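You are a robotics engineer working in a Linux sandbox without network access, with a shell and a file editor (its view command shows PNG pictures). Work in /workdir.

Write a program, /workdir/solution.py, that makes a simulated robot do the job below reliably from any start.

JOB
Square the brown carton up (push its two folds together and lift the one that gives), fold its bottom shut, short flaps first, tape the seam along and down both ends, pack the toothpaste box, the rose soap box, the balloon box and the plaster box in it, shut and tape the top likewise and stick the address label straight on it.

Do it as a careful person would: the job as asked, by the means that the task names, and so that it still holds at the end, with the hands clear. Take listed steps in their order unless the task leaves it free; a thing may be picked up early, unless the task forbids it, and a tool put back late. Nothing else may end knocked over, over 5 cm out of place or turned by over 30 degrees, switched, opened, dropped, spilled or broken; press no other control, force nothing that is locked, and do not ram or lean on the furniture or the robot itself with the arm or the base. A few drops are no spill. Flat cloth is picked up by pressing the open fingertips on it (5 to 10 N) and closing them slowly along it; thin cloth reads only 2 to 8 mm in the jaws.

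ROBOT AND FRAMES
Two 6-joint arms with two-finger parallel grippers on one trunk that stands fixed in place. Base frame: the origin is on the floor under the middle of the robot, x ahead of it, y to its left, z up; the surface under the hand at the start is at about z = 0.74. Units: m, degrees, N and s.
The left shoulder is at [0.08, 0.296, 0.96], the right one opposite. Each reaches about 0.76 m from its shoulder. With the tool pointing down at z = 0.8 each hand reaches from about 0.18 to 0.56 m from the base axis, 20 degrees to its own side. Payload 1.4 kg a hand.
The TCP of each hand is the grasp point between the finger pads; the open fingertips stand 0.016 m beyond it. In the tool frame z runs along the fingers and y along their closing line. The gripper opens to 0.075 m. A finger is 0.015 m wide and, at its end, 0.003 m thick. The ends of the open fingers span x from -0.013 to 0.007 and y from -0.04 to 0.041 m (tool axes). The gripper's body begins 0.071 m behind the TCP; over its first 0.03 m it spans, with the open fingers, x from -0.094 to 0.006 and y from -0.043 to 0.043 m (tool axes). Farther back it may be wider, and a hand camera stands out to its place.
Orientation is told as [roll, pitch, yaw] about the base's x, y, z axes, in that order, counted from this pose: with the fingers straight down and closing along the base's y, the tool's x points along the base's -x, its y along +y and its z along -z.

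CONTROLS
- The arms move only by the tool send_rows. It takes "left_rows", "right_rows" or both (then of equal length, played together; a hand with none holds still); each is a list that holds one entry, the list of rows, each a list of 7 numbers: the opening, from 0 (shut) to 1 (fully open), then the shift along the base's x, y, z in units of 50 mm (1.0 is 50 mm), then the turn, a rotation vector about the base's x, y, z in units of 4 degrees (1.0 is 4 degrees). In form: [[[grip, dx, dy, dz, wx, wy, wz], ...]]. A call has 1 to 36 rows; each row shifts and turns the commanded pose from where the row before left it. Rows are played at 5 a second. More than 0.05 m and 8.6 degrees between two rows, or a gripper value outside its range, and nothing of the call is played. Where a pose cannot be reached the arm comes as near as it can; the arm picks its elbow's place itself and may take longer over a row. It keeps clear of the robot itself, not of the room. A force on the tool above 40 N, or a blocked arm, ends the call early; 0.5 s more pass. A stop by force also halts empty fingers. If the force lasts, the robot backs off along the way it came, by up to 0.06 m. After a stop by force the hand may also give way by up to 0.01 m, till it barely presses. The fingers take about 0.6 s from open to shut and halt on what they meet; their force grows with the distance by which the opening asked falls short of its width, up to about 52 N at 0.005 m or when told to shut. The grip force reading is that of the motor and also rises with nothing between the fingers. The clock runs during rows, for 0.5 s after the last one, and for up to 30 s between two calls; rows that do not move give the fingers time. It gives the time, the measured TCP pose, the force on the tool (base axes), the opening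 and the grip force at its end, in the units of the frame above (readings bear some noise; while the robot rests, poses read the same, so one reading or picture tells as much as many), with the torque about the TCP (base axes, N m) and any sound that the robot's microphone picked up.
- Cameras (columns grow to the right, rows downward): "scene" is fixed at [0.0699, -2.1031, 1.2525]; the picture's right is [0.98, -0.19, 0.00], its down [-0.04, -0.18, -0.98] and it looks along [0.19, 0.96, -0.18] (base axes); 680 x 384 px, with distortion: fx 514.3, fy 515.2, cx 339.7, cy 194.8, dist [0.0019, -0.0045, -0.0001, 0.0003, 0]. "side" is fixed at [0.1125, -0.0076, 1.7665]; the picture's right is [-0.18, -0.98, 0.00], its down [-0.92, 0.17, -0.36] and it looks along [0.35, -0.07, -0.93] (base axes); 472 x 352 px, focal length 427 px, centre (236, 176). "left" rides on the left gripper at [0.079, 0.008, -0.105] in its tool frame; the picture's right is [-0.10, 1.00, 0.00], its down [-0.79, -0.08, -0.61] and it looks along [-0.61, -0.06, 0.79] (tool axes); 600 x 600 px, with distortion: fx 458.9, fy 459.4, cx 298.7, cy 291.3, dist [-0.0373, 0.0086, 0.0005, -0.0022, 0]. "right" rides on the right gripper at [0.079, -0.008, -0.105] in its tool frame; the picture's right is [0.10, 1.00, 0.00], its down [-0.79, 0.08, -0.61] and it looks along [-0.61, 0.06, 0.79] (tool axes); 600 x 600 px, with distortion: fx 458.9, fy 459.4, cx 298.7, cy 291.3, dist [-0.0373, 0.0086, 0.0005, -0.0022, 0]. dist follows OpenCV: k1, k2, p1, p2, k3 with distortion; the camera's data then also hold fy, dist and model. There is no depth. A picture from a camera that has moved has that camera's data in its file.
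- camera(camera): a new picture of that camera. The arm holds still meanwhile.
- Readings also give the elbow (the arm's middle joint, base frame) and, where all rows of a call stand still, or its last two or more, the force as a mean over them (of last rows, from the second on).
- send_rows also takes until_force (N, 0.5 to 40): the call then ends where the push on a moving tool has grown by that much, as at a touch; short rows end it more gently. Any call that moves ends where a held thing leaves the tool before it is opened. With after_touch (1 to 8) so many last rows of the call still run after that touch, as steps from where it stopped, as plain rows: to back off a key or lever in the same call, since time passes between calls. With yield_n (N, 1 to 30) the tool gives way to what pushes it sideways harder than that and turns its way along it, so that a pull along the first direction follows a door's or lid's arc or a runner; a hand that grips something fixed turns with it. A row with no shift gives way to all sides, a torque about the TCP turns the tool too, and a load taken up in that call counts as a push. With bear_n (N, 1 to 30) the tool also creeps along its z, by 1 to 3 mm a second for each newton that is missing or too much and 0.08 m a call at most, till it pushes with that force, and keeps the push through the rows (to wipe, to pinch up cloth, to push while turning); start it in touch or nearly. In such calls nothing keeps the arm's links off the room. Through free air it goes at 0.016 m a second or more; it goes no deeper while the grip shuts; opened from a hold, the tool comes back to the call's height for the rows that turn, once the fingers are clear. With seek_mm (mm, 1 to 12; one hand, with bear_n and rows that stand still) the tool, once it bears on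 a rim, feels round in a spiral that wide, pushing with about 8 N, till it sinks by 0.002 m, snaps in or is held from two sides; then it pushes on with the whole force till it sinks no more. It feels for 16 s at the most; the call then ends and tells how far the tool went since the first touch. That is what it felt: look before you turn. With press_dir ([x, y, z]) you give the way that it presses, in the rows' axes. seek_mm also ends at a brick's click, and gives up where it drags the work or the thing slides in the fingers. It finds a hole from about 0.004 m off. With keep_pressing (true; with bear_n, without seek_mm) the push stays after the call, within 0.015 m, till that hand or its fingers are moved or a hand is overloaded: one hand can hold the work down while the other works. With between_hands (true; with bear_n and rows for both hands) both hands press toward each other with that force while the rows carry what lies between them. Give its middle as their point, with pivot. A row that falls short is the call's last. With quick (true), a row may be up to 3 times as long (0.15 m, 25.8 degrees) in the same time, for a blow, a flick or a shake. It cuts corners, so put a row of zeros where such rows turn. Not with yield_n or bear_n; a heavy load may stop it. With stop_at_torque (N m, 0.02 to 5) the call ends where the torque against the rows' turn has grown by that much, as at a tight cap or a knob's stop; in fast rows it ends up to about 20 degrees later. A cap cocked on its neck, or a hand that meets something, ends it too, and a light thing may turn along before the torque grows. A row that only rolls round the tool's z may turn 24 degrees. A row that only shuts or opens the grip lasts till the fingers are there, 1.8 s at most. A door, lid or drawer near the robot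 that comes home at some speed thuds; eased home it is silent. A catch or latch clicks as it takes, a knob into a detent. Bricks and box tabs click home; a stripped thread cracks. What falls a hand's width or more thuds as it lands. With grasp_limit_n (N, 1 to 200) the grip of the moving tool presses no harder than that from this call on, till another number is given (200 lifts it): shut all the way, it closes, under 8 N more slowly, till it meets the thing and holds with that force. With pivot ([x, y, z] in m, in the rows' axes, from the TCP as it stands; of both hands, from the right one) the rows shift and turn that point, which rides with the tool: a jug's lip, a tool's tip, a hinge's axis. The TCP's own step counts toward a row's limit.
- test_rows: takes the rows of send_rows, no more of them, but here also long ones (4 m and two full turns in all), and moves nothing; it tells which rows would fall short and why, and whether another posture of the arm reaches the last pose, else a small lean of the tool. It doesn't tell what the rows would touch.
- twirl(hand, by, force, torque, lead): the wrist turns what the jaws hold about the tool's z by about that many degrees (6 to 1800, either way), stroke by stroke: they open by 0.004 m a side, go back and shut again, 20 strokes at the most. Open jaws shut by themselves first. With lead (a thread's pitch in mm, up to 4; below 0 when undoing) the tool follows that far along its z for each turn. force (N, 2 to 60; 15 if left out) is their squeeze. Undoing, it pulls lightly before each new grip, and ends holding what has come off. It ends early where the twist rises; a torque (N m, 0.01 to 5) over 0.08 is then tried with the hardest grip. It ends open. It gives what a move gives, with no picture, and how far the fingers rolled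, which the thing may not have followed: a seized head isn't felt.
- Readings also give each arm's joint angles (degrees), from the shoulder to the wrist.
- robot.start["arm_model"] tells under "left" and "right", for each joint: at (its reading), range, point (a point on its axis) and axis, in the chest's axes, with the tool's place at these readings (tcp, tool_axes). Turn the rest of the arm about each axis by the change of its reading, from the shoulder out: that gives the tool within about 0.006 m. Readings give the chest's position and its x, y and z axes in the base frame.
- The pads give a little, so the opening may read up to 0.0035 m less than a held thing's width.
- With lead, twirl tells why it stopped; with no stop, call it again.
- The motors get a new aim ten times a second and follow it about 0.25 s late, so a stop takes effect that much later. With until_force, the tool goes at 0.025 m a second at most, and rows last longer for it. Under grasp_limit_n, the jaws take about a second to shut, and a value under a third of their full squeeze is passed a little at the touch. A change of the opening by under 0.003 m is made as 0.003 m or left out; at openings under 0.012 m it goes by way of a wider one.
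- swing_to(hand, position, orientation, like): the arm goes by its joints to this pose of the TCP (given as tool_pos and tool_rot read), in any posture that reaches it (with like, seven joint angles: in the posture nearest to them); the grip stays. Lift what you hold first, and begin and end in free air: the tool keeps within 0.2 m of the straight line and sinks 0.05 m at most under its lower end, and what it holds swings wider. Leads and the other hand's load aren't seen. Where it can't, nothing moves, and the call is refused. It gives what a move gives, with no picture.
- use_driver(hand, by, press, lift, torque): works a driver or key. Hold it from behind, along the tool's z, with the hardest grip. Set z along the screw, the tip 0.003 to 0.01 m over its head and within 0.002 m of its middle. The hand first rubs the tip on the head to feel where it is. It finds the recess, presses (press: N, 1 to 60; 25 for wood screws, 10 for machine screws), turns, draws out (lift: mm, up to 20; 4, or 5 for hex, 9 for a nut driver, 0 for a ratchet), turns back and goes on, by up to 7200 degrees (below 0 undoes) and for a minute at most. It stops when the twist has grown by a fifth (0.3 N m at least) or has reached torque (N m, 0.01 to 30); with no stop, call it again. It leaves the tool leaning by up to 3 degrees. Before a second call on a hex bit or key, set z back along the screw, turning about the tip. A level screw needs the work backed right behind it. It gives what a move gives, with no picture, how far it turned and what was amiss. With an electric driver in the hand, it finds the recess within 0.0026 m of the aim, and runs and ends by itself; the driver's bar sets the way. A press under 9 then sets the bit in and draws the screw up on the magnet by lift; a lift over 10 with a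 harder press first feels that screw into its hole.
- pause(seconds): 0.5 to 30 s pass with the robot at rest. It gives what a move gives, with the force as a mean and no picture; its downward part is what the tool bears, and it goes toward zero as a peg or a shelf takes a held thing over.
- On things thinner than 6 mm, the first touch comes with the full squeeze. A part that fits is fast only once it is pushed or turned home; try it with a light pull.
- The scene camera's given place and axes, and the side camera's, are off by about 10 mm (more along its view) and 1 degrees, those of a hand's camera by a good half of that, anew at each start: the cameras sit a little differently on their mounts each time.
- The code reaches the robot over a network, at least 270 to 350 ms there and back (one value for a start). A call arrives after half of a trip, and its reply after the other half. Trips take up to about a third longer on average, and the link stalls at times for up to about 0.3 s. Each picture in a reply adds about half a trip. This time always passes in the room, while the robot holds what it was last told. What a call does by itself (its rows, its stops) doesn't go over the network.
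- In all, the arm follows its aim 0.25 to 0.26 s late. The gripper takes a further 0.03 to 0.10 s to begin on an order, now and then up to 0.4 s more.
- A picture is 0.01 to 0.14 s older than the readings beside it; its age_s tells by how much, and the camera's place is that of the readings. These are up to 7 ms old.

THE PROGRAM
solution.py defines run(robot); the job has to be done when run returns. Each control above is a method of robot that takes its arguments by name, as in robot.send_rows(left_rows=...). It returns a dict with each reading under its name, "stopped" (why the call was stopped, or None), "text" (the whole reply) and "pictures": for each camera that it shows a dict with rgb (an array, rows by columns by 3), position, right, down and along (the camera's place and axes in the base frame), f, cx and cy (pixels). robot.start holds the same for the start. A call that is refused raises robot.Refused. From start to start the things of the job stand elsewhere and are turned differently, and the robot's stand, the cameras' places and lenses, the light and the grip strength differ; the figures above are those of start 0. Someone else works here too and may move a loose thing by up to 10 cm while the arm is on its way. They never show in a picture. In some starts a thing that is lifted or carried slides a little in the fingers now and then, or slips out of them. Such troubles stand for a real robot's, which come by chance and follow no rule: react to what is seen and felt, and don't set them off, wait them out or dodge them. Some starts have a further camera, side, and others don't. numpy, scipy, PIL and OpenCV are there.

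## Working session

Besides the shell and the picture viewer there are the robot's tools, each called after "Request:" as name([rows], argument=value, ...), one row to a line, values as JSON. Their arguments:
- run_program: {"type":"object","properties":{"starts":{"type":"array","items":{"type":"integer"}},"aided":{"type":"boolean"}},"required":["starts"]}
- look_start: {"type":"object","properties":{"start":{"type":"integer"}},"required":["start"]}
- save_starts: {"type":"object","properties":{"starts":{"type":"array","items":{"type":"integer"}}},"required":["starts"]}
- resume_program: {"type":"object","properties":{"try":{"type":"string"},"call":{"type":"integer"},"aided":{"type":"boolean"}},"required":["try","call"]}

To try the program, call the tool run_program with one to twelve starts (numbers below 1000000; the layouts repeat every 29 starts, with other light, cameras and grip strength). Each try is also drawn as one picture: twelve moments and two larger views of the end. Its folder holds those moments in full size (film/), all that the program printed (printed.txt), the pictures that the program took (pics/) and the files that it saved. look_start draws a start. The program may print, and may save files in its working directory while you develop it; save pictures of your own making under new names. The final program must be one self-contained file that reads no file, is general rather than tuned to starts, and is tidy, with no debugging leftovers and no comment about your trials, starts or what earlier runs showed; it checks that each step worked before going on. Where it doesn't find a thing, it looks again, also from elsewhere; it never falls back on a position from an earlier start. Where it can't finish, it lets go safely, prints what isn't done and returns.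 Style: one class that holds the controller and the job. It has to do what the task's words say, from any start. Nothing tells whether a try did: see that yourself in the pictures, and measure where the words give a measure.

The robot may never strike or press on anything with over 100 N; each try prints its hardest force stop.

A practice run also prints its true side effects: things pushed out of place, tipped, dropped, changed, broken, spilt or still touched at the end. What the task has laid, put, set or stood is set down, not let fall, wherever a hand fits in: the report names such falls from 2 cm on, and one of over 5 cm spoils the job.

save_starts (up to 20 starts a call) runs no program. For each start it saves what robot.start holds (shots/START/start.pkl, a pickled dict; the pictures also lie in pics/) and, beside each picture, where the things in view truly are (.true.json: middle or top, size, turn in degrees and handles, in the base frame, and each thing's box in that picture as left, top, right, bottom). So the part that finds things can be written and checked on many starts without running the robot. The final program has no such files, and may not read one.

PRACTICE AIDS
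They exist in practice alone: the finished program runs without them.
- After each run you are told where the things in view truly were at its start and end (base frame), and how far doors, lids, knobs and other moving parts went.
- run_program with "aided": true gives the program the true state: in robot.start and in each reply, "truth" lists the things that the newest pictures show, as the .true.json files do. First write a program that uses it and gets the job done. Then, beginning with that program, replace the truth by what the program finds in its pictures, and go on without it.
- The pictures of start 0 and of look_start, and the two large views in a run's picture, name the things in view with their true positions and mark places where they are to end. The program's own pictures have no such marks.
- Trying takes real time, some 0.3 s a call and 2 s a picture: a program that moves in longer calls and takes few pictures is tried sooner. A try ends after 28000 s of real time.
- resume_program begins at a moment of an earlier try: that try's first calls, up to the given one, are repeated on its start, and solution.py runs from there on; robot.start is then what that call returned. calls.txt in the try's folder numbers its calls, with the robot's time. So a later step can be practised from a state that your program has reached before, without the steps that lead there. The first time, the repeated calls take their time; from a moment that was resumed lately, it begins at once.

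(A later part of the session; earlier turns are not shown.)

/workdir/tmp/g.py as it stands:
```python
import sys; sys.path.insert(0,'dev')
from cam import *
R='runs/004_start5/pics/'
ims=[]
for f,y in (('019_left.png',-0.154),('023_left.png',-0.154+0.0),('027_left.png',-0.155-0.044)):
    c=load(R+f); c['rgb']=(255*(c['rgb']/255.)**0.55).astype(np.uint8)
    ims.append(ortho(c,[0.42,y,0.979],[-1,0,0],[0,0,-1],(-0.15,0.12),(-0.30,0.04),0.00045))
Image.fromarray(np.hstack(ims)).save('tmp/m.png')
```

```bash
cd /workdir && cat src/p3.py
```

```text
    # ---------------------------------------------------------------- the things

    def carton_frame(self, T=None, form=None):
        """The frame in the middle of the carton's walls."""
        T, form = self.places['carton'] if T is None else T, form or self.carton
        if form.lying:
            return T @ pose((0.0035 + 0.085 * cos(form.shear)) * Z) @ turn(Y, -90)
        return T @ pose((0.0525 if form.lower.any() else 0.136) * Z)

    def parts(self, name, T=None, form=None):
        """The (colour, blocks) of a thing that stands on the table at T."""
        T, form = self.places[name] if T is None else T, form or self.carton
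        if name == 'carton':
            parts = {'brown': carton_blocks(self.carton_frame(T, form), form.shear, form.upper, form.lower)}
        elif name == 'label':
            parts = {'white': [block(T, LABEL, FEEDER_TOP * Z)], 'black': [block(T, (0.118, 0.12, 0.074), (0.0265, 0, 0.037))]}
        elif name == 'tape gun':
            parts = {'orange': disc(T, 0.0533, 0.051, ROLL),
                     'blue': [block(T, (0.128, 0.019, 0.03), HANDLE)] + disc(T, 0.0367, 0.002, ROLL + 0.0245 * Z)}
        else:
            parts = {BOXES[name][0]: [block(T, self.sizes[name], self.sizes[name][2] / 2 * Z)]}
        return [(colour, np.array(blocks)) for colour, blocks in parts.items()]

    def solid(self, name, T=None):
        """All blocks of a thing, with the gun's nose, whose colours are of no use."""
        T = self.places[name] if T is None else T
        nose = [block(T @ pose((0.112, -0.024, 0.029)) @ turn(Z, -38), (0.1, 0.036, 0.056))] if name == 'tape gun' else []
        return np.array([B for _, blocks in self.parts(name, T) for B in blocks] + nose)

    def obstacles(self, *skipped):
        return np.concatenate([self.furniture] + [self.solid(name) for name in self.places if name not in skipped])

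    # ---------------------------------------------------------------- seeing

    def snap(self, h):
        """A new picture from a hand's camera."""
        view = develop(self.robot.camera(camera=h)['pictures'][h])
        read = pose(self.reading[h + '_tool_pos'],
                    Rotation.from_euler('xyz', self.reading[h + '_tool_rot'], degrees=True).as_matrix() * (-1, 1, -1))
        if h not in self.lens:
            self.lens[h] = SimpleNamespace(mount=inverse(read) @ view.camera, f=view.f, centre=view.centre, dist=view.dist)
        view.hand, view.tool = h, self.tool(h)
        view.angles = self.joints(h, view.tool) - self.offsets[h]
        view.camera = view.tool @ self.lens[h].mount @ self.mounts[h]
        balls = np.vstack([self.body(k, self.joints(k, self.tool(k)))[:-5 if k == h else None] for k in HANDS])
        arms = covered(view, np.array([block(pose(ball[:3], view.tool[:3, :3]), 3 * [2 * ball[3] + 0.008]) for ball in balls]))
        view.masks.update(robot=view.masks['dark'] & arms, black=view.masks['dark'] & ~arms)
        return view

    def search(self, views, name, places):
        """That of the places (x, y, yaw) at which the views show a thing best."""
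        x, y, c, s, scores = places[:, :1], places[:, 1:2], cos(places[:, 2:]), sin(places[:, 2:]), []
        for colour, blocks in self.parts(name, pose(TABLE * Z)):
            a, b, z = self.random.permutation(spots(blocks, 0.04, 0.8))[:60 if name == 'carton' else 24].T
            chunks = np.array_split(np.stack([x + c * a - s * b, y + s * a + c * b, z + 0 * x], -1), len(places) // 9000 + 1)
            scores.append(sum(np.concatenate([evidence(view, colour, chunk).mean(1) for chunk in chunks]) for view in views))
        return places[np.argmax(np.min(scores, 0) + 0.3 * np.sum(scores, 0))]

    def guess(self, views, name, near=None, span=0.12, swing=30):
        """The rough place of a thing: anywhere on the table, or within span and swing of a place."""
        if near is None:
            table, yaws = self.table, {'carton': range(-60, 61, 15), 'label': range(-75, 76, 25), 'tape gun': range(0, 360, 20)}
            places = grid(np.arange(table.near, table.far, 0.02), np.arange(table.right, table.left, 0.02),
                          yaws.get(name, range(-90, 90, 30)))
        else:
            shifts = np.arange(-span, span + 0.001, 0.015)
            places = (*near[:2, 3], bearing(near[:, 0])) + grid(shifts, shifts, np.arange(-swing, swing + 1, 10))
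        shifts = np.arange(-0.016, 0.017, 0.004)
        x, y, yaw = self.search(views, name, self.search(views, name, places) + grid(shifts, shifts, range(-18, 19, 3)))
        return on_table(x, y, yaw)

    def calibrate(self, views, names, radii):
        """Fits the offsets of the joints, the mounts of arms and cameras and the places of things to the views."""
        def unpack(x):
            arms, things = list(zip(HANDS, x[:34].reshape(2, 17))), zip(names, x[34:].reshape(-1, 3))
            return ({h: a[:6] for h, a in arms}, {h: pose(a[6:9], spun(a[9:12])) for h, a in arms},
                    {h: pose(a[12:15]) @ turn(X, a[15], SHOULDERS[h]) @ turn(Y, a[16], SHOULDERS[h]) for h, a in arms},
                    {name: self.places[name] @ pose((*t[:2], 0)) @ turn(Z, t[2]) for name, t in things})

        def model(x):
            offsets, mounts, bases, places = unpack(x)
            return ([bases[v.hand] @ self.nominal(v.hand, v.angles + offsets[v.hand])[0] @ self.lens[v.hand].mount @ mounts[v.hand]
                     for v in views], [(colour, places[name] @ blocks) for name in names for colour, blocks in shapes[name]])
        shapes = {name: self.parts(name, np.eye(4)) for name in names}
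        x, doubt, agreeing = fit(views, model, 2 * ARM_ERRORS + len(names) * [0.05, 0.05, 15], radii, self.errors)
        for view, camera in zip(views, model(x)[0]):
            view.camera = camera
        self.errors, (self.offsets, self.mounts, self.bases, places) = x[:34], unpack(x)
        self.places.update(places)
        return doubt, agreeing

    def refine(self, views, name, T):
        """Fits a thing near T to the views. Returns how many matches agree (none unless it is sure), its place and its form."""
        def unpack(x):
            form = self.carton
            if len(x) > 3:
                form = SimpleNamespace(**{**vars(form), 'shear': form.shear + x[3], 'upper': form.upper + x[4:]})
            return T @ pose((*x[:2], 0)) @ turn(Z, x[2]), form
        cameras, spread = np.array([view.camera for view in views]), [0.02, 0.02, 10]
        if name == 'carton' and self.carton.shear < 80:
            spread += [8] + 4 * [0.1 if self.carton.upper.min() > 80 else 8]
        x, doubt, agreeing = fit(views, lambda x: (cameras, self.parts(name, *unpack(x))), spread, (16, 10, 6, 4, 3))
        signs = np.concatenate([evidence(view, colour, spots(blocks, 0.02, 0.8)[None])[0]
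                                for colour, blocks in self.parts(name, *unpack(x)) for view in views])
        self.note(name, unpack(x)[0], doubt, agreeing, signs.sum() / (np.abs(signs).sum() + 1))
        sure = agreeing >= 15 and doubt[:2].max() < 0.002 and doubt[2] < 2.5 and signs.sum() > 0.2 * np.abs(signs).sum()
        return agreeing * sure, *unpack(x)

    def note(self, *a):
        pass

    def in_sight(self, h, q, points, others):
        """The share of the points that a hand's camera shows at joint angles q, past the balls of the arms."""
        lens = self.lens[h]
        camera = self.chain(h, q)[0] @ lens.mount
        balls = moved(inverse(camera), np.vstack([self.bulk(h, q, 1 if not self.held[h] else None), others]))
        balls = balls[balls[:, 2] > 0.03]
        rays = apply(inverse(camera), points)
        along = np.clip(rays @ balls[:, :3].T / length(rays)[:, None] ** 2, 0, 1)
        free = (length(along[..., None] * rays[:, None] - balls[:, :3]) > 1.1 * balls[:, 3]).all(1)
        return (free & (np.abs(project(lens, rays) - lens.centre) < 0.95 * lens.centre).all(1)).mean()

    def look(self, h, points, earlier=(), slope=(35, 85)):
        """Takes a hand to where it sees the points, from another side than the earlier views, and takes a picture."""
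        middle, size = points.mean(0), length(points - points.mean(0)).max()
        points, now, others = self.random.permutation(points)[:40], self.joints(h, self.aim[h]), self.bulk(self.other(h))
        room, ranked = self.roominess(h, self.obstacles(), 1), []
        for _ in range(4000):
            around, down, roll, nod, far = self.random.uniform((0, slope[0], 0, 0, 0.17 + size), (360, slope[1], 360, 22, 0.3 + 1.4 * size))
            sight = cos(down) * level(around) - sin(down) * Z
            T = aimed(middle - far * sight, sight, x=level(roll)) @ turn(X, -nod) @ inverse(self.lens[h].mount)
            if self.margin(h, T) > 6 and room(q := self.joints(h, T)) > 0.03:
                alike = max([0] + [sight @ unit(middle - view.camera[:3, 3]) - 0.6 for view in earlier])
                ranked.append((self.in_sight(h, q, points, others) - alike - 0.5 * far - 0.001 * length(q - now), T))
                if len(ranked) == 60:
                    break
        if ranked:
            self.travel(h, max(ranked, key=lambda entry: entry[0])[1], None if self.held[h] else 1)
        return self.snap(h)

    def find(self, name, *hands, least=1):
        """Looks for a thing, first where it was, then from other sides and all over the table."""
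        views = []
        for attempt in range(6):
            h, last = hands[attempt % len(hands)], self.places.get(name)
            if last is not None and attempt < least + 2:
                views.append(self.look(h, spots(self.solid(name), 0.04, 1 + 0.5 * (attempt >= least)), views))
            else:
                x, y = self.random.uniform((0.35, 0.1), (0.55, 0.45)) * (1, HANDS[h])
                views.append(self.look(h, spots([block(on_table(x, y, 0), (0.3, 0.3, 0.01))], 0.06), views))
            if len(views) >= least and self.spot(views, name, anywhere=last is None or attempt >= least + 2):
                return self.places[name]
        raise RuntimeError(f'the {name} is not to be seen')

    def spot(self, views, name, anywhere=False):
        """Whether the views show a thing surely, near its last place or anywhere; notes where."""
        if name in BOXES and 'tape gun' in self.places:
            views = [without(view, self.solid('tape gun')) for view in views]
        T = self.guess(views, name, None if anywhere else self.places[name])
        agreeing, T, form = max((self.refine(views, name, T @ turn(Z, a)) for a in ((0, 45, 90, 135) if name in BOXES else (0,))),
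                                key=lambda found: found[0])
        if agreeing:
            if name in BOXES and T[:, 0] @ self.places.get(name, T)[:, 0] < 0:
                T = T @ turn(Z, 180)
            self.places[name], self.carton = T, form
        return agreeing > 0

    def chart(self, views):
        """Finds the table's edges and what stands along its back."""
        xs, ys = np.arange(0.12, 1.0, 0.01), np.arange(-0.9, 0.9, 0.01)
        grid = np.stack(np.broadcast_arrays(xs[:, None], ys, TABLE), -1)
        seen = lambda colour: sum(sample(v.masks[colour], project(v, apply(inverse(v.camera), grid))) for v in views)
        green, white = seen('green'), seen('white')
        top = cv2.morphologyEx(np.uint8((green > 0.9) & (green > 0.5 * white)), cv2.MORPH_OPEN, np.ones((5, 5)))
        rows, columns = np.nonzero(top.sum(1) > 15)[0], np.nonzero(top.sum(0) > 12)[0]
        if not len(rows) or not len(columns):
            raise RuntimeError('the table is not to be seen')
        standing = cv2.morphologyEx(np.uint8((white > 0.9) & (green < 0.5)), cv2.MORPH_OPEN, np.ones((3, 3)))
        feet = []
        for band in np.array_split(np.arange(columns[0], columns[-1]), 13):
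            behind = [x for x, row in zip(xs, standing[:, band]) if row.any() and x > xs[rows[0]] + 0.3]
            if 'label' in self.places and np.abs(ys[band] - self.places['label'][1, 3]).min() < 0.1:
                behind = [x for x in behind if x > self.places['label'][0, 3] + 0.1]
            feet.append((min(behind + [0.95]), ys[band].mean(), 0.01 * len(band) + 0.01))
        self.table = SimpleNamespace(near=xs[rows[0]], far=min(0.8, max(x for x, _, _ in feet)), right=ys[columns[0]], left=ys[columns[-1]])
        return [block(pose((x, y, TABLE)) @ turn(Y, 15), (0.2, width, 0.29), (0.1, 0, 0.145)) for x, y, width in feet]

    def survey(self):
        """Overlooks the table, learns the errors of arms and cameras from that, and finds all things."""
        unknown = np.array(self.furniture + [block(on_table(0.5, 0, 0), (0.8, 1.8, 0.1), 0.05 * Z),
                                             block(on_table(0.6, 0, 0) @ turn(Y, 20), (0.3, 1.0, 0.3), (0.15, 0, 0.15))])
        views, hands = [], sorted(HANDS, key=lambda h: HANDS[h] * self.aim[h][1, 3])
        for q, h in itertools.product(SURVEY, hands):
            self.travel(h, self.chain(h, np.array(q, float))[0], 1, unknown)
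            views.append(self.snap(h))
        self.places['carton'] = self.guess(views, 'carton')
        self.calibrate(views, ['carton'], (60, 40, 25, 15, 8))
        self.chart(views)
        self.places.update({name: self.guess(views, name) for name in ('tape gun', 'label')})
        self.calibrate(views, list(self.places), (20, 12, 8))
        names = ['tape gun', 'label', *BOXES]
        for name in names:
            if not self.spot(views, name, anywhere=True):
                self.places.pop(name, None)
        doubt, agreeing = self.calibrate(views, list(self.places), (6, 4, 3))
        self.note('calibration', doubt, agreeing)
        if agreeing < 300:
            raise RuntimeError('the flat carton is not to be seen')
        self.furniture += self.chart(views)
        for h in HANDS:
            self.rebase(h)
        for name in names:
            if name not in self.places:
                self.find(name, *sorted(HANDS, reverse=name in ('tape gun', 'plaster box')))
        self.views = views
```

```bash
cd /workdir && cat src/p4.py src/p5.py
```

```text
    # ---------------------------------------------------------------- taking and putting

    def take(self, name, plan, width, force, weight):
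        """Grips a thing and lifts it. plan() gives the hand, its pose in the thing's frame and its opening."""
        for _ in range(6):
            h, H, opening = plan()
            expected = self.places[name]
            self.bring(**{h: (raised(expected @ H, 0.06), opening)})
            if not self.spot([self.snap(h)], name):
                self.find(name, h, self.other(h))
            elif close_to(expected, self.places[name], 0.012, 8):
                T, balls = self.places[name] @ H, balls_at(spots(self.solid(name, np.eye(4)), 0.03, 0.9), 0.004)
                self.go(h, raised(T, 0.04))
                if self.feel(h, T, 10) < 0.008 and self.grip(h, width, force):
                    self.held[h] = SimpleNamespace(name=name, pose=inverse(self.tool(h)) @ self.places.pop(name),
                                                   width=self.width(h), weight=weight, balls=balls)
                    self.go(h, raised(T, 0.06), speed=0.015)
                    self.check_hold(h)
                    return h
                self.set_jaws(h, opening)
                self.go(h, raised(T, 0.06))
        raise RuntimeError(f'the {name} cannot be gripped')

    def holds(self, h):
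        return self.held[h] is not None and self.width(h) > 0.6 * self.held[h].width

    def check_hold(self, h):
        if not self.holds(h):
            raise RuntimeError(f'the {self.held[h].name} has slipped out')

    def put(self, h, T, above=0.06):
        """Sets what a hand holds down at T, coming straight from above, and lets go of it."""
        held = self.held[h]
        goal = T @ inverse(held.pose)
        self.bring(**{h: (raised(goal, above), 0)})
        self.check_hold(h)
        self.go(h, raised(goal, 0.02), speed=0.015)
        trim = pose(step(self.tool(h), raised(goal, 0.02))[0] * (0.7, 0.7, 1))
        self.feel(h, trim @ raised(goal, -0.002), 5)
        self.places[held.name], self.held[h] = T, None
        self.set_jaws(h, min(1.0, (held.width + 0.012) / JAW))
        self.go(h, raised(goal, above), speed=0.02)

    def box_grips(self, name):
        """Poses of a hand across a box's width, in the box's frame, upright ones first."""
        tip = max(0.007, self.sizes[name][2] - 0.019) * Z
        return [turn(Z, way) @ pose(tip + off * X) @ turn(Y, lean) @ tip_at((0, 0, 0), -Z, x=X)
                for lean in sorted(range(-30, 46, 5), key=abs) for off in (0, -0.018, 0.018) for way in (0, 180)]

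    def box_opening(self, name):
        return min(1.0, (self.sizes[name][1] + 0.022) / JAW)

    def pick_ease(self, h, name, H, opening, T=None):
        T = (self.places[name] if T is None else T) @ H
        return self.ease(h, [T, raised(T, 0.05)], self.obstacles(name), opening)

    def take_box(self, name, plan):
        return self.take(name, plan, self.sizes[name][1], 9, 0.5)

    @staticmethod
    def gun_grip(kind):
        """The hand on the gun's handle: for 'carrying' with its camera behind, for 'taping' turned the other way round."""
        tip = (-0.052, HANDLE[1], 0.006)
        return tip_at(tip, -Z, x=X) if kind == 'taping' else tip_at(tip, sin(30) * X - cos(30) * Z, x=-X)

    def take_gun(self, kind):
        """Takes the gun; where it lies the wrong way round for that grip, it is first turned with the other one."""
        ease = {k: self.pick_ease('right', 'tape gun', self.gun_grip(k), 0.65) for k in ('carrying', 'taping')}
        best = max(ease, key=ease.get)
        if ease[kind] < 0.001 and best != kind:
            self.take_gun(best)
            self.put('right', self.parking)
        self.take('tape gun', lambda: ('right', self.gun_grip(kind), 0.65), 0.022, 200, 4.7)

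    # ---------------------------------------------------------------- making room

    def choose_places(self):
        """Chooses where the carton is to lie for squaring, to stand for taping and to stand for packing."""
        near, fixed = self.table.near, self.obstacles('carton', 'tape gun', *BOXES)
        self.gun_home, self.bench = self.places['tape gun'], on_table(max(0.46, near + 0.11), -0.11, 10)
        self.packing = on_table(max(0.4, near + 0.075), -0.03, 0)

        def for_squaring(T):
            hands = self.squaring_hands(T)
            return min(0.02, clearance(balls_at(spots(self.solid('carton', T), 0.05), 0), fixed),
                       *(self.ease(h, poses, fixed, 0) for h, poses in hands.items())) - 0.05 * abs(T[0, 3] - 0.45) - 0.02 * abs(T[1, 3] + 0.05)
        self.squaring = max((on_table(x, y, 0) for x, y in grid(max(0.41, near + 0.09) + np.arange(0, 0.05, 0.02),
                                                                np.arange(-0.15, 0, 0.02))), key=for_squaring)
        self.landing = max((self.packing @ on_table(*place) @ pose(-TABLE * Z) for place in
                            grid((0, 0.02, 0.04), (0, -0.03, -0.06), (0, 5, 10, 15, 20))),
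                           key=lambda T: min(0.015, *(self.ease(h, poses, fixed, 1) for h, poses in self.landing_hands(T).items()))
                           - 0.0001 * bearing(T[:, 0]) - 0.02 * length(T[:3, 3] - self.packing[:3, 3]))

    def reserved(self):
        """Balls that fill the room which the carton and the hands will need close to the table."""
        flat = [blend(self.places['carton'], self.squaring, k) for k in (0, 0.5, 1)]
        floors = [block(T, (0.27, 0.41, 0.002)) for T in flat] + [block(self.squaring, (0.27, 0.26, 0.002), -0.05 * Y)]
        floors += [block(T, (0.2, 0.27, 0.002)) for T in (self.bench, self.packing, self.landing)]
        arms = [self.body(h, self.reachable(h, T), 0.9 * (k == 1 and h == 'left'))
                for k, hands in enumerate((self.squaring_hands(self.squaring), self.landing_hands(self.landing)))
                for h, poses in hands.items() for T in poses]
        balls = np.vstack([balls_at(spots(floors, 0.03) + 0.01 * Z, 0), *arms])
        return balls[balls[:, 2] - balls[:, 3] < TABLE + 0.09]

    def support(self, points):
        """How far the points stay from the table's edges."""
        table = self.table
        return min((points[:, 0] - table.near).min(), (points[:, 1] - table.right).min(), (table.left - points[:, 1]).min())

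    def free_places(self, name, places, balls, blocks):
        """The places for a thing, with the room that it has there, best first."""
        shape = self.solid(name, np.eye(4))
        points = spots(shape, 0.04)
        feet = points[points[:, 0] > -0.01] if name == 'tape gun' else 0.8 * points
        for T in (on_table(*place) for place in places):
            room = self.support(apply(T, feet)) + 0.005
            if room > 0 and (room := min(room, clearance(balls, T @ shape))) > 0:
                yield min(room, clearance(balls_at(apply(T, points), 0), blocks)), T

    def make_room(self):
        """Moves the gun and any box that is in the way of the work aside."""
        reserved, fixed = self.reserved(), self.obstacles('carton', 'tape gun', *BOXES)
        grips = [self.gun_grip(kind) for kind in ('carrying', 'taping')]
        places = [place for place in grid(np.arange(0.3, 0.66, 0.02), np.arange(-0.62, -0.3, 0.02), range(40, 111, 10))
                  if self.margin('right', *(raised(on_table(*place) @ H, z) for H in grips for z in (0, 0.05))) > 3]
        rated = [(min(room, 0.03, 1.5 * self.ease('right', [T @ H for H in grips], fixed, 0.65)), T)
                 for room, T in self.free_places('tape gun', places, reserved, fixed)]
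        if not rated:
            raise RuntimeError('there is no room to lay the tape gun aside')
        self.parking = max(rated, key=lambda entry: entry[0])[1]
        hands = [self.body('right', self.reachable('right', T), 0.65) for T in (self.parking @ grips[0], self.parking @ grips[1])]
        reserved = np.vstack([reserved, *hands, balls_at(spots(self.solid('tape gun', self.parking), 0.03), 0.005)])
        for name in BOXES:
            if clearance(reserved, self.solid(name)) < 0.01:
                self.stow(name, reserved)
        if not close_to(self.places['tape gun'], self.parking, 0.02, 8):
            self.take_gun('carrying')
            self.put('right', self.parking)

    def stow(self, name, reserved):
        """Sets a box down outside the reserved room, where it is easily taken again."""
        chosen = SimpleNamespace()

        def plan():
            start, opening, others = self.places[name], self.box_opening(name), self.obstacles(name)
            h = 'right' if name == 'plaster box' else 'left'
            grips = sorted(self.box_grips(name), key=lambda H: -min(0.008, self.pick_ease(h, name, H, opening)))[:6]
            places = grid(np.arange(0.25, 0.7, 0.025), HANDS[h] * np.arange(0.1, 0.65, 0.025), range(0, 180, 30))
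            options = sorted(((min(room, 0.03) - 0.02 * length(T[:3, 3] - start[:3, 3]), T)
                              for room, T in self.free_places(name, places, reserved, others) if room > 0.008), key=lambda e: -e[0])
            rated = [(min(0.012, self.ease(h, [T @ H, raised(T @ H, 0.05)], others, opening)) + 0.3 * room - 0.0003 * rank, H, T)
                     for room, P in options[:200] for T in (P, P @ turn(Z, 180)) for rank, H in enumerate(grips)]
            if not rated:
                raise RuntimeError(f'there is no room to set the {name} aside')
            _, H, chosen.place = max(rated, key=lambda entry: entry[0])
            return h, H, opening
        self.put(self.take_box(name, plan), chosen.place)

    # ---------------------------------------------------------------- squaring the carton up

    def see_carton(self):
        return self.find('carton', 'right', 'left', least=2)

    def slide_flat(self):
        """Slides the flat carton to its place, with both hands pressing on the flaps that point to the robot."""
        for _ in range(4):
            start = self.see_carton()
            if close_to(start, self.squaring, 0.018, 5):
                return
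            way, blocks = [blend(start, self.squaring, k) for k in np.linspace(0, 1, 5)], self.obstacles('carton')
            hands = {h: max((pose((-0.075, HANDS[h] * y, 0.008)) @ turn(Z, yaw) @ turn(X, -HANDS[h] * roll) @ turn(Y, -pitch)
                             @ DOWN @ pose(-TIP * Z) for y, yaw, roll, pitch in grid((0.12, 0.08), (0, -25, 25), (0, 15, -15), (0, 15, 30))),
                            key=lambda H: min(0.015, self.ease(h, [T @ H for T in way[::2]], blocks, 0))) for h in HANDS}
            drag = step(start, self.squaring)[0]
            drag = 2.5 * drag / max(length(drag), 0.03)
            at = lambda h, T, force=0 * Z: self.pushing(h, np.eye(4), T @ hands[h], force)
            self.bring(**{h: (raised(at(h, start), 0.05), 0) for h in HANDS})
            for h in HANDS:
                self.feel(h, raised(at(h, start), -0.01), 4)
                hands[h] = raised(hands[h], self.tool(h)[2, 3] - (start @ hands[h])[2, 3])
            self.move(**{h: [at(h, start, -6 * Z)] + [at(h, T, drag - 6 * Z) for T in way] + [at(h, way[-1], -6 * Z)] for h in HANDS},
                      speed=0.01, spin=3)
            self.move(**{h: raised(at(h, way[-1]), 0.06) for h in HANDS})
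            self.places['carton'] = self.squaring
        raise RuntimeError('the flat carton does not slide')

    @staticmethod
    def at_fold(h, angle, slid=0.0, lift=0.0):
        """A shut hand at its fold when the short walls have risen by an angle; the frame is under the lower long wall."""
        if h == 'left':
            y, z, roll = 0.123 - (lift - 0.003) * cos(angle) / sin(angle) * (lift > 0), lift, -np.interp(angle, (72, 85, 108), (20, 32, 48))
        else:
            lean, depth = np.interp(angle, (0, 85, 108), (12, 18, 42)), np.interp(angle, (0, 45, 108, 150), (0.008, 0.015, 0.015, 0.004))
            y = -0.123 - 0.17 * cos(angle) - 0.0035 * sin(angle) - depth * sin(lean)
            z, roll = 0.002 + 0.17 * sin(angle) - depth * cos(lean), 14 - lean
        return pose((-0.01, y - slid, z)) @ turn(X, roll) @ turn(Y, -15) @ DOWN @ pose(-TIP * Z)

    @staticmethod
    def slide_for(O):
        """How far the carton is to slide to the right while it opens, to come within easy reach of the right hand."""
        return max(0.05, O[1, 3] + 0.145)

    def squaring_hands(self, T):
        O = T @ pose(0.085 * Y)
        return {'left': [pose(0.012 * Y) @ O @ self.at_fold('left', 2), O @ self.at_fold('left', 108, self.slide_for(O), 0.03)],
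                'right': [pose(-0.012 * Y) @ O @ self.at_fold('right', 2), O @ self.at_fold('right', 141, self.slide_for(O))]}

    def open_tube(self, strength):
        """Pushes the folds together, lifts the right one and takes it far past square, since the card springs back."""
        O, begin = self.places['carton'] @ pose(0.085 * sin(self.carton.shear) * Y), max(2.0, 90 - self.carton.shear)
        slide, floor = self.slide_for(O), dict.fromkeys(HANDS, 0.0)

        def at(h, angle, push=0.0, down=0.0, slid=0.0, lift=0.0, off=0.0):
            T = pose((0, HANDS[h] * off, floor[h])) @ self.at_fold(h, angle, slid * slide, lift)
            return self.pushing(h, O, T, (0, -HANDS[h] * push, -down))

        def rise(*angles):
            pushes = [strength * np.interp(a, (6, 20, 30, 45, 72), (18, 13, 9, 6, 3)) for a in angles]
            self.move([at('left', begin, push, 3.5) for push in pushes],
                      [at('right', a, push, 0.4 * push * sin(a)) for a, push in zip(angles, pushes)], speed=0.008, spin=3)
        self.bring(**{h: (raised(at(h, begin, off=0.015), 0.06), 0) for h in HANDS})
        self.move(**{h: raised(at(h, begin, off=0.015), 0.015) for h in HANDS})
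        for h in HANDS if begin < 8 else ['left']:
            self.feel(h, raised(at(h, begin, off=0.015), -0.012), 5)
            floor[h] = self.fingertip(h)[2] - TABLE
        self.move(**{h: [at(h, begin, off=0.005), at(h, begin, 8 * cos(begin))] for h in HANDS}, speed=0.008)
        rise(*[begin] + [a for a in (6, 12, 20, 30, 40) if a > begin])
        if begin < 40 and length(self.fingertip('left') - self.fingertip('right')) > 0.404:
            self.move(right=[at('right', a, 4) for a in (20, 6, begin)], speed=0.01)
            self.move(**{h: [at(h, begin, off=0.015), raised(at(h, begin, off=0.015), 0.06)] for h in HANDS})
            return
        rise(50, 60, 72)
        self.move(left=at('left', 72, 2, lift=0.03), speed=0.005)
        stages = ((75, 0.35), (85, 0.7), (95, 0.93), (108, 1))
        self.move([at('left', a, 2, 0, slid, 0.03) for a, slid in stages], [at('right', a, 2, 1, slid) for a, slid in stages],
                  speed=0.008, spin=3)
        away = at('left', 108, slid=1, lift=0.03)
        self.move(left=[pose(apply(O, (0, 0.055, 0.04)) - O[:3, 3]) @ away, pose(apply(O, (0, 0.13, 0.13)) - O[:3, 3]) @ away])
        self.move(right=[at('right', a, 0, 2, 1) for a in (120, 132, 141)], speed=0.008, spin=3)
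        self.move(right=[at('right', a, slid=1) for a in (120, 100, 80, 65)], speed=0.01)
        self.move(right=raised(at('right', 65, slid=1, off=0.02), 0.06))
        self.places['carton'], self.carton.shear = O @ pose(-(slide + 0.015) * Y), 10.0

    def square_up(self):
        for strength in (1.1, 1.4, 1.7, 1.7):
            if self.carton.shear > 80:
                self.slide_flat()
            self.open_tube(strength)
            self.see_carton()
            if self.carton.shear < 25:
                return
        raise RuntimeError('the carton does not open')

    def stand_up(self):
        """Takes the lying carton by its upper flap and tips it on end, drawing its far edge along the table."""
        start = self.see_carton()
        shear, edge = self.carton.shear, start @ pose(0.135 * X)

        def way(goal):
            poses = []
            for angle in (-1, 0, 5, 10, 20, 30, 40, 50, 60, 70, 80, 90):
                E = blend(edge, goal @ pose(-0.088 * X), np.clip((angle - 5) / 45, 0, 1))
                pitch = max(15, angle + 12)
                hinge = apply(turn(Y, max(angle, 0)), (-0.186, -0.02 - 0.085 * sin(shear), 0.004 + 0.17 * cos(shear)))
                along = cos(pitch) * X - sin(pitch) * Z
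                nip = hinge - 0.06 * (X if angle <= 0 else along) + (angle < 0) * np.array([-0.05, 0, 0.01])
                poses.append(E @ aimed(nip, cos(25) * along + sin(25) * Y, y=cross(Y, along)))
            return poses
        goal = max((self.bench @ pose((x, y, 0)) @ turn(Z, yaw) for x, y, yaw in grid((0, -0.02, -0.04), (0, 0.03, 0.06), (0, -10))
                    if self.bench[0, 3] + x > self.table.near + 0.095),
                   key=lambda T: min(4, self.margin('right', *way(T))) - 30 * length(T[:3, 3] - self.bench[:3, 3]))
        poses = way(goal)
        self.bring(right=(poses[0], 1))
        self.move(right=poses[1], speed=0.015)
        if not self.grip('right', 0.0035, 15):
            self.move(right=(poses[0], 1))
            raise RuntimeError('the flap of the lying carton was missed')
        self.move(right=poses[2:], speed=0.015, spin=5)
        self.set_jaws('right', 0.5)
        self.move(right=poses[-1] @ pose(-0.07 * Z))
        self.places['carton'], self.carton.lying = goal, False

    def flap(self, k, angle, radius, off=0.0):
        """For an upper flap, in the carton's frame: a point at a radius, `off` its outer face; its direction; that face's normal."""
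        out, (half, high) = level(90 * k), ((0.0865, 0.051), (0.1215, 0.047))[k % 2]
        along, normal = cos(angle) * Z - sin(angle) * out, cos(angle) * out + sin(angle) * Z
        return half * out + high * Z + radius * along + off * normal, along, normal

    def shift(self, goal, distance=0.012, angle=3):
        """Draws the standing carton to a place by its near flap, unless it stands there."""
        for _ in range(4):
            start = self.see_carton()
            if close_to(start, goal, distance, angle):
                return
            tip, along, _ = self.flap(2, self.carton.upper[2], 0.05)
            way, blocks = [self.carton_frame(blend(start, goal, k)) for k in (0, 0.33, 0.67, 1)], self.obstacles('carton')
            options = [(h, tip_at(tip + (0.085 * sin(self.carton.shear) + 0.02 * HANDS[h]) * Y, -cos(lean) * along - HANDS[h] * sin(lean) * Y,
                                  x=HANDS[h] * Y)) for h in ('right', 'left') for lean in (30, 40, 20, 50)]
            h, H = max(options, key=lambda option: min(0.008, self.ease(option[0], [K @ option[1] for K in way], blocks, 0.7)))
            self.bring(**{h: (way[0] @ H @ pose(-0.07 * Z), 0.7)})
            self.go(h, way[0] @ H, speed=0.015)
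            if self.grip(h, 0.0035, 15):
                self.go(h, [K @ H for K in way[1:]], speed=0.012, spin=3)
                self.places['carton'] = goal
            self.set_jaws(h, 0.6)
            self.go(h, self.aim[h] @ pose(-0.07 * Z))
        raise RuntimeError('the carton cannot be put in its place')
```

```bash
cd /workdir && cat dev/st4.py dev/t.py dev/tape.py dev/g.py dev/e32.py
```

```text
def both(f): return {h:f(h) for h in HANDS}
def close(c,C,u):
    f=np.cross(u,Z)
    def rep(t,*cs): c.pic('side',*cs); print(t,c.at('left'),c.at('right'),c.brief('bottom flap','inside'))
    def flap(out,half,high,al,r):
        d=Z*cos(al)-out*sin(al); n=out*cos(al)+Z*sin(al)
        return C+half*out+high*Z+r*d,d,n
    def S(h,al,lam=None,lift=0,F=4):
        out=u*HANDS[h]; p,d,n=flap(out,.1215,.047,al,np.interp(al,[-25,0,90],[.065,.06,.052])); lam=lam or np.interp(al,[0,60,90,135],[45,42,36,28]); p=p+.005*n+.03*f+lift*Z
        T=aimed(p,-Z*cos(lam)-out*sin(lam)+.3*f,x=out)@pose(-TIP*Z)
        return c.pushing(h,T,-n*np.interp(al,[-5,10],[0,F]))
    w=level(np.clip(102,bearing(u)-12,bearing(u)+12))
    def B(e,z,lam=37):
        p=C+e*w+(.049+z)*Z-.008*f; return turn(w,-10,p)@aimed(p,w*sin(lam)-Z*cos(lam),x=w)@pose(-TIP*Z)
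    c.swing(**both(lambda h: (S(h,-25,lift=.06),0)))
    c.move(**both(lambda h: [S(h,a) for a in (-20,0,20,40,60,80,100,115,130)]),speed=.012,spin=5); rep('shorts')
    c.move(left=[S('left',115,F=2),S('left',102,50,F=2)],right=[S('right',115,F=2),S('right',102,F=1),S('right',75,F=0),S('right',45,F=0),pose(-.03*u+.07*Z)@S('right',45,F=0)],speed=.012)
    c.swing(right=B(-.04,.13)); rep('turned')
    c.move(right=[B(.03,.09),B(.046,.06)]); c.move(right=[B(.046,.03),B(.052,-.012)],speed=.01); rep('bridge')
    SL=lambda al,lift: S('left',al,50,lift,0)
    def pinch(al,r=.055,e=.086,lam=62,back=0,F=0):
        p,d,n=flap(f,.0865,.051,al,r); p=p+e*u
        T=aimed(p,-d*cos(lam)-u*sin(lam),x=u)@pose(-(TIP+back)*Z)
        return c.pushing('left',T,-F*Z-.3*F*f)
    c.move(left=[SL(85,.02),pose(.08*u+.04*Z)@SL(85,.02),(pinch(0,back=.07),.65),pinch(0)],speed=.02); rep('fork')
    c.set_jaws('left',0,grasp_limit_n=20)
    c.move(left=[pinch(0,F=6),pinch(15,F=8),pinch(32,F=7),pinch(47,F=7)],speed=.008,spin=4); rep('lean')
    def R(al,r=.07,e=.06,lift=0,F=None):
        p,d,n=flap(-f,.0865,.051,al,r); p=p+.004*n+e*u+lift*Z
        T=aimed(p,-Z*cos(33)+w*sin(33)+.3*f,x=w)@pose(-TIP*Z)
        return c.pushing('right',T,-n*(np.interp(al,[-5,10,90],[0,.3,.42])/r if F is None else F))
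    def L(al,roll,gap,r=.06,e=.086,F=None,lam=58,back=0):
        p,d,n=flap(f,.0865,.051,al,r); p=p+.003*n+e*u
        up=Z*cos(roll)-f*sin(roll); side=f*cos(roll)+Z*sin(roll)
        T=aimed(p-gap/2*side,-up*cos(lam)-u*sin(lam),x=u)@pose(-TIP*Z)
        return c.pushing('left',T,-n*(.45/r if F is None else F)-back*f),gap/.075
    c.move(right=[B(.035,.02),B(-.03,.115),R(-22,e=0,lift=.05),R(-22,e=.04),R(-3,e=.05)],speed=.02); rep('out')
    c.move(left=[L(49,42,.012),L(53,20,.025),L(58,5,.032)],right=R(5),speed=.008,spin=4); rep('far1')
    c.move(left=[L(58,5,.032,back=1)]*3+[L(58,5,.032)],right=[R(20),R(35),R(50,e=.05),R(65,.065,.03),R(78,.06,.01),R(90,.055,-.01,F=10)],speed=.008); rep('near')
    c.move(left=[L(65,0,.045),L(80,0,.056),L(90,0,.056,F=16)],speed=.008,spin=4); rep('far')
    c.move(right=R(90,.055,-.08,lift=.08,F=0)); rep('held')
def shift(c,C,u,C1,yaw1):
    def hand(C,u,back=0):
        f=np.cross(u,Z); return aimed(C-.0865*f+.10*Z-.02*u,-Z*cos(30)+u*sin(30),x=-u)@pose(-(TIP+back)*Z)
    c.swing(right=(hand(C,u,.08),.8)); c.move(right=hand(C,u),speed=.015); c.set_jaws('right',0,grasp_limit_n=15)
    C1=np.r_[C1,C[2]]; u1=level(yaw1)
    c.move(right=[hand(C+k*(C1-C),unit(u+k*(u1-u))) for k in (.33,.67,1)],speed=.012,spin=3); c.set_jaws('right',.6); c.move(right=hand(C1,u1,.08))
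def tp(c,C,u):
    H=grasp(0,1); c.load['right']=(4.7,apply(inverse(H),[.02,0,0])); T=bearing(u); f=np.cross(u,Z)
    def G(e,dz,g,F=(0,0),s=0):
        P=gun(C+s*f,T,e,dz,g); return c.pushing('right',P@H,F[0]*u-F[1]*Z,apply(P,ROLLER))
    def rep(tag,*cs):
        P=c.tool('right')@inverse(H); r=apply(P,ROLLER)-C; c.pic('side',*cs)
        print(tag,'e,f,z',mm([r@u,r@f,r[2]]),'g',round(np.degrees(np.arctan2(P[:3,0]@u,-P[2,0]))),np.round(c.force('right')).astype(int),c.brief('inside','front bottom','back bottom'),*[n for n in c.fresh if 'tape' in n and 'gun' not in n])
        return r@u,r[2]
    return G,rep,f
def hold(c,C,u,e,z=0,F=0,lam=40,gap=.07):
    return c.pushing('left',aimed(C+e*u+z*Z,-Z*cos(lam)-u*sin(lam),x=u)@pose(-TIP*Z),-F*Z),gap/.075
GUNB=np.array([[.044,.0105,0,.057],[.1415,-.0505,.015,.016],[.1415,-.0505,-.015,.016],[.105,-.03,0,.03]]+[[x,-.0175,0,.022] for x in (-.14,-.11,-.08,-.05,-.02)])
def cross_hold(c,C,u,z=0,F=0,e=.02,lam=35,az=-30,ro=90):
    f=np.cross(u,Z); d=u*cos(az)+f*sin(az)
    return c.pushing('left',aimed(C+e*u+z*Z,-Z*cos(lam)-d*sin(lam),x=d)@turn(Z,ro)@pose(-TIP*Z),-F*Z),.5
def gun_true(c,P):
    t=c.truth['blue tape gun']; v=np.array(t['handles'][0])-t['centre']
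    def res(w):
        R=Rotation.from_rotvec(w).as_matrix()@P[:3,:3]; x=R[:,0]
        return np.r_[(R@[-.0934,-.0175,0]-v)/.0006,(np.degrees(np.arccos(R[2,2]))-t.get('tilt',0))/.3,wrap(bearing(x)-t['yaw'])/(.3/max(np.hypot(*x[:2]),.02)),w*3]
    w=least_squares(res,np.zeros(3)).x; return pose(t['centre'],Rotation.from_rotvec(w).as_matrix()@P[:3,:3])
def tp2(c,C,u):
    H=grasp(0,1); c.load['right']=(4.7,apply(inverse(H),[.02,0,0])); T=bearing(u); f=np.cross(u,Z)
    def G(e,dz,g,F=(0,0),s=0,roll=0,yaw=0):
        P=gun(C+s*f,T,e,dz,g); r=apply(P,ROLLER); P=turn(Z,yaw,r)@turn(u,roll,r)@P; return c.pushing('right',P@H,F[0]*u-F[1]*Z,r)
    def desc(P):
        r=apply(P,ROLLER)-C; a=-P[:3,2]
        return f"{mm([r@u,r@f,r[2]])} g{np.degrees(np.arctan2(P[:3,0]@u,-P[2,0])):.0f} ro{-np.degrees(np.arcsin(a[2])):.1f} ya{np.degrees(np.arcsin(a@u)):.1f}"
    def rep(tag,*cs):
        P=c.tool('right')@inverse(H); snd=re.findall('heard: (.*)',c.reading['text']); c.pic('side'); tr=desc(gun_true(c,P)) if 'blue tape gun' in c.fresh else ''
        if cs: c.pic(*cs)
        print(tag,'read',desc(P),'true',tr,'F',np.round(c.force('right')).astype(int),*snd,c.brief('inside'))
    return G,rep,f
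PARK=aimed([.42,.40,1.12],-Z*.8+X*.3-Y*.5,x=Y-X)
def tape(c,C,u,g0=-88,g1=-76,K=dict(e=.05,lam=50,az=-62,ro=-15)):
    H=grasp(0,1); c.load['right']=(4.7,apply(inverse(H),[.02,0,0])); T=bearing(u); f=np.cross(u,Z); B=np.array([u,f,Z])
    off=np.zeros(3); trim=np.zeros(3)
    read=lambda: B@(apply(c.tool('right')@inverse(H),ROLLER)-C)
    def G(e,z,g,F=(0,0)):
        p=np.array([e,0,z])-off+trim; P=gun(C+p[1]*f,T,p[0],p[2],g)
        return c.pushing('right',P@H,F[0]*u-F[1]*Z,apply(P,ROLLER))
    def true():
        c.pic('side'); Cn=np.array(c.truth['brown carton inside']['top']); Cn[2]=C[2]
        return B@(apply(gun_true(c,c.tool('right')@inverse(H)),ROLLER)-Cn)
    def fix(): off[1]=true()[1]-read()[1]
    def go(tag,*ws,speed=.007):
        c.move(right=[G(*w) for w in ws],speed=speed,spin=5); r=read()+off; trim[1]-=.7*r[1]
        snd=re.findall('heard: (.*)',c.reading['text']); print(tag,mm(r),mm(true()),np.round(c.force('right')).astype(int),*snd,c.brief('inside','back bottom')); return r
    c.swing(right=G(-.19,.04,3),pace=.7); c.move(right=G(-.15,.04,3)); fix()
    go('air',(-.17,.02,3),(-.16,-.05,3),speed=.02)
    r=go('press',(-.1355,-.05,3),(-.1355,-.05,3,(7,0))); off[0]=-.1355-r[0]
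    go('up',(-.1355,-.02,3,(7,0)),(-.1355,.005,3,(7,0)))
    go('hover',(-.13,.03,0),(-.112,.028,-3)); fix()
    r=go('land',(-.112,.012,-3),(-.112,.012,-3,(0,8))); off[2]=.012-r[2]
    go('roll',(-.07,.012,-3,(1,9)))
    go('firm',(-.07,.012,-3,(0,15)))
    c.move(left=[hold(c,C,u,-.03,0,0),hold(c,C,u,.02,.03,0),hold(c,C,u,.25,.05,0,50)],speed=.02); c.swing(left=PARK)
    go('roll',(-.035,.012,-20,(1,14))); go('roll',(.0,.012,-40,(1,10))); fix()
    go('roll',(.045,.012,-55,(1,8))); go('roll',(.09,.012,-68,(1,8))); fix()
    r=go('roll',(.10,.012,-68,(1,8))); off[2]+=.012-r[2]
    go('drop',(.125,.012,-68,(1,7)),(.145,.012,-68,(1,6)))
    go('hang',(.15,-.008,g0))
    c.swing(left=cross_hold(c,C,u,.10,**K)); c.move(left=[cross_hold(c,C,u,.02,**K),cross_hold(c,C,u,0,5,**K),cross_hold(c,C,u,0,25,**K)],speed=.012); print(c.at('left'))
    fix(); go('near',(.143,-.008,g0))
    go('press',(.1355,-.008,g0),(.1355,-.008,g0,(-7,0)))
    go('down',(.1355,-.055,g1,(-7,0)))
    go('off',(.16,-.055,g1))
    c.move(left=[cross_hold(c,C,u,0,0,**K),cross_hold(c,C,u,.10,**K)]); c.swing(left=PARK)
    go('away',(.19,.0,-60),(.19,.10,-45),speed=.03); go('away',(-.3,.15,-20),speed=.03)
def look(c,h,target,d,dist,offs=(12,22,32)):
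    d=unit(d); base=aimed(target-dist*d,d,x=unit(np.cross(d,[.1,.9,.3])))
    return max((base@turn(Z,r)@turn(Y,o)@pose(-np.array([.079,.008*HANDS[h],-.105])) for r in range(0,360,15) for o in offs),key=lambda T:c.margin(h,T))
def grasp(tilt,flip,xg=-.05):
    z=-Z*cos(tilt)+X*sin(tilt); return aimed([xg,-.0175,-.024],z,x=X if flip else -X)@pose(-TIP*Z)
ROLLER=np.array([.1415,-.0505,0])
def gun(C,T,e,dz,g):
    t=level(T); return aimed(C+e*t+dz*Z,np.cross(Z,t),x=-Z*cos(g)+t*sin(g))@pose(-ROLLER)
def gunpose(c,G):
    for cam in ('side','right','scene'):
        c.pic(cam)
        if 'blue tape gun' in c.fresh: break
    else: print('gun not seen'); return G
    t=c.truth['blue tape gun']; return pose(t['centre'])@turn(Z,t['yaw'])
def fetch(c):
    G=gunpose(c,pose([.484,-.441,.769])@turn(Z,10)); H=grasp(30,0,-.055); up=lambda z,T: pose(z*Z)@T
    c.swing(right=(up(.12,G@H),.7)); c.move(right=[up(.03,G@H),G@H],speed=.012); c.set_jaws('right',0,grasp_limit_n=200)
    G2=pose([.44,-.45,.769])@turn(Z,82)
    c.move(right=[up(.06,G@H),up(.06,G2@H)],speed=.02,spin=6); c.move(right=up(.002,G2@H),speed=.008); c.set_jaws('right',.7); c.move(right=up(.1,G2@H))
    G=gunpose(c,G2); H=grasp(0,1)
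    c.swing(right=up(.09,G@H)); c.move(right=[up(.03,G@H),G@H],speed=.012); c.set_jaws('right',0)
    c.move(right=up(.15,G@H),speed=.015); c.pic('side'); print(c.brief('gun'),mm(up(.15,G)[:3,3]))
def run(robot):
    c=Dev(robot)
    C,u=c.walls(); shift(c,C,u,(.465,-.11),100)
    C,u=c.walls(); print(mm(C),bearing(u)); close(c,C,u)
    G=gunpose(c,pose([.443,-.464,.769])@turn(Z,79)); H=grasp(0,1); up=lambda z,T: pose(z*Z)@T
    c.swing(right=(up(.09,G@H),.7)); c.move(right=[up(.03,G@H),G@H],speed=.012); c.set_jaws('right',0,grasp_limit_n=200)
    c.move(right=up(.2,G@H),speed=.015)
    C,u=c.walls(); C[2]=.845
    c.move(left=[hold(c,C,u,.10,.02,lam=55),hold(c,C,u,.10,.08,lam=45)],speed=.015); C,u=c.walls(); C[2]=.845; print(c.brief('top flap'))
    c.move(left=[hold(c,C,u,-.03,.08),hold(c,C,u,-.03,.05)]); c.move(left=[hold(c,C,u,-.03,.035,6),hold(c,C,u,-.03,0,15),hold(c,C,u,-.03,0,22)],speed=.008)
    C,u=c.walls(); C[2]=.845; print(mm(C),bearing(u),c.at('left'),c.brief('top flap'))
    tape(c,C,u,-80,-72,dict(e=.045,lam=35,az=-52,ro=0)); c.pic('side','scene')
```

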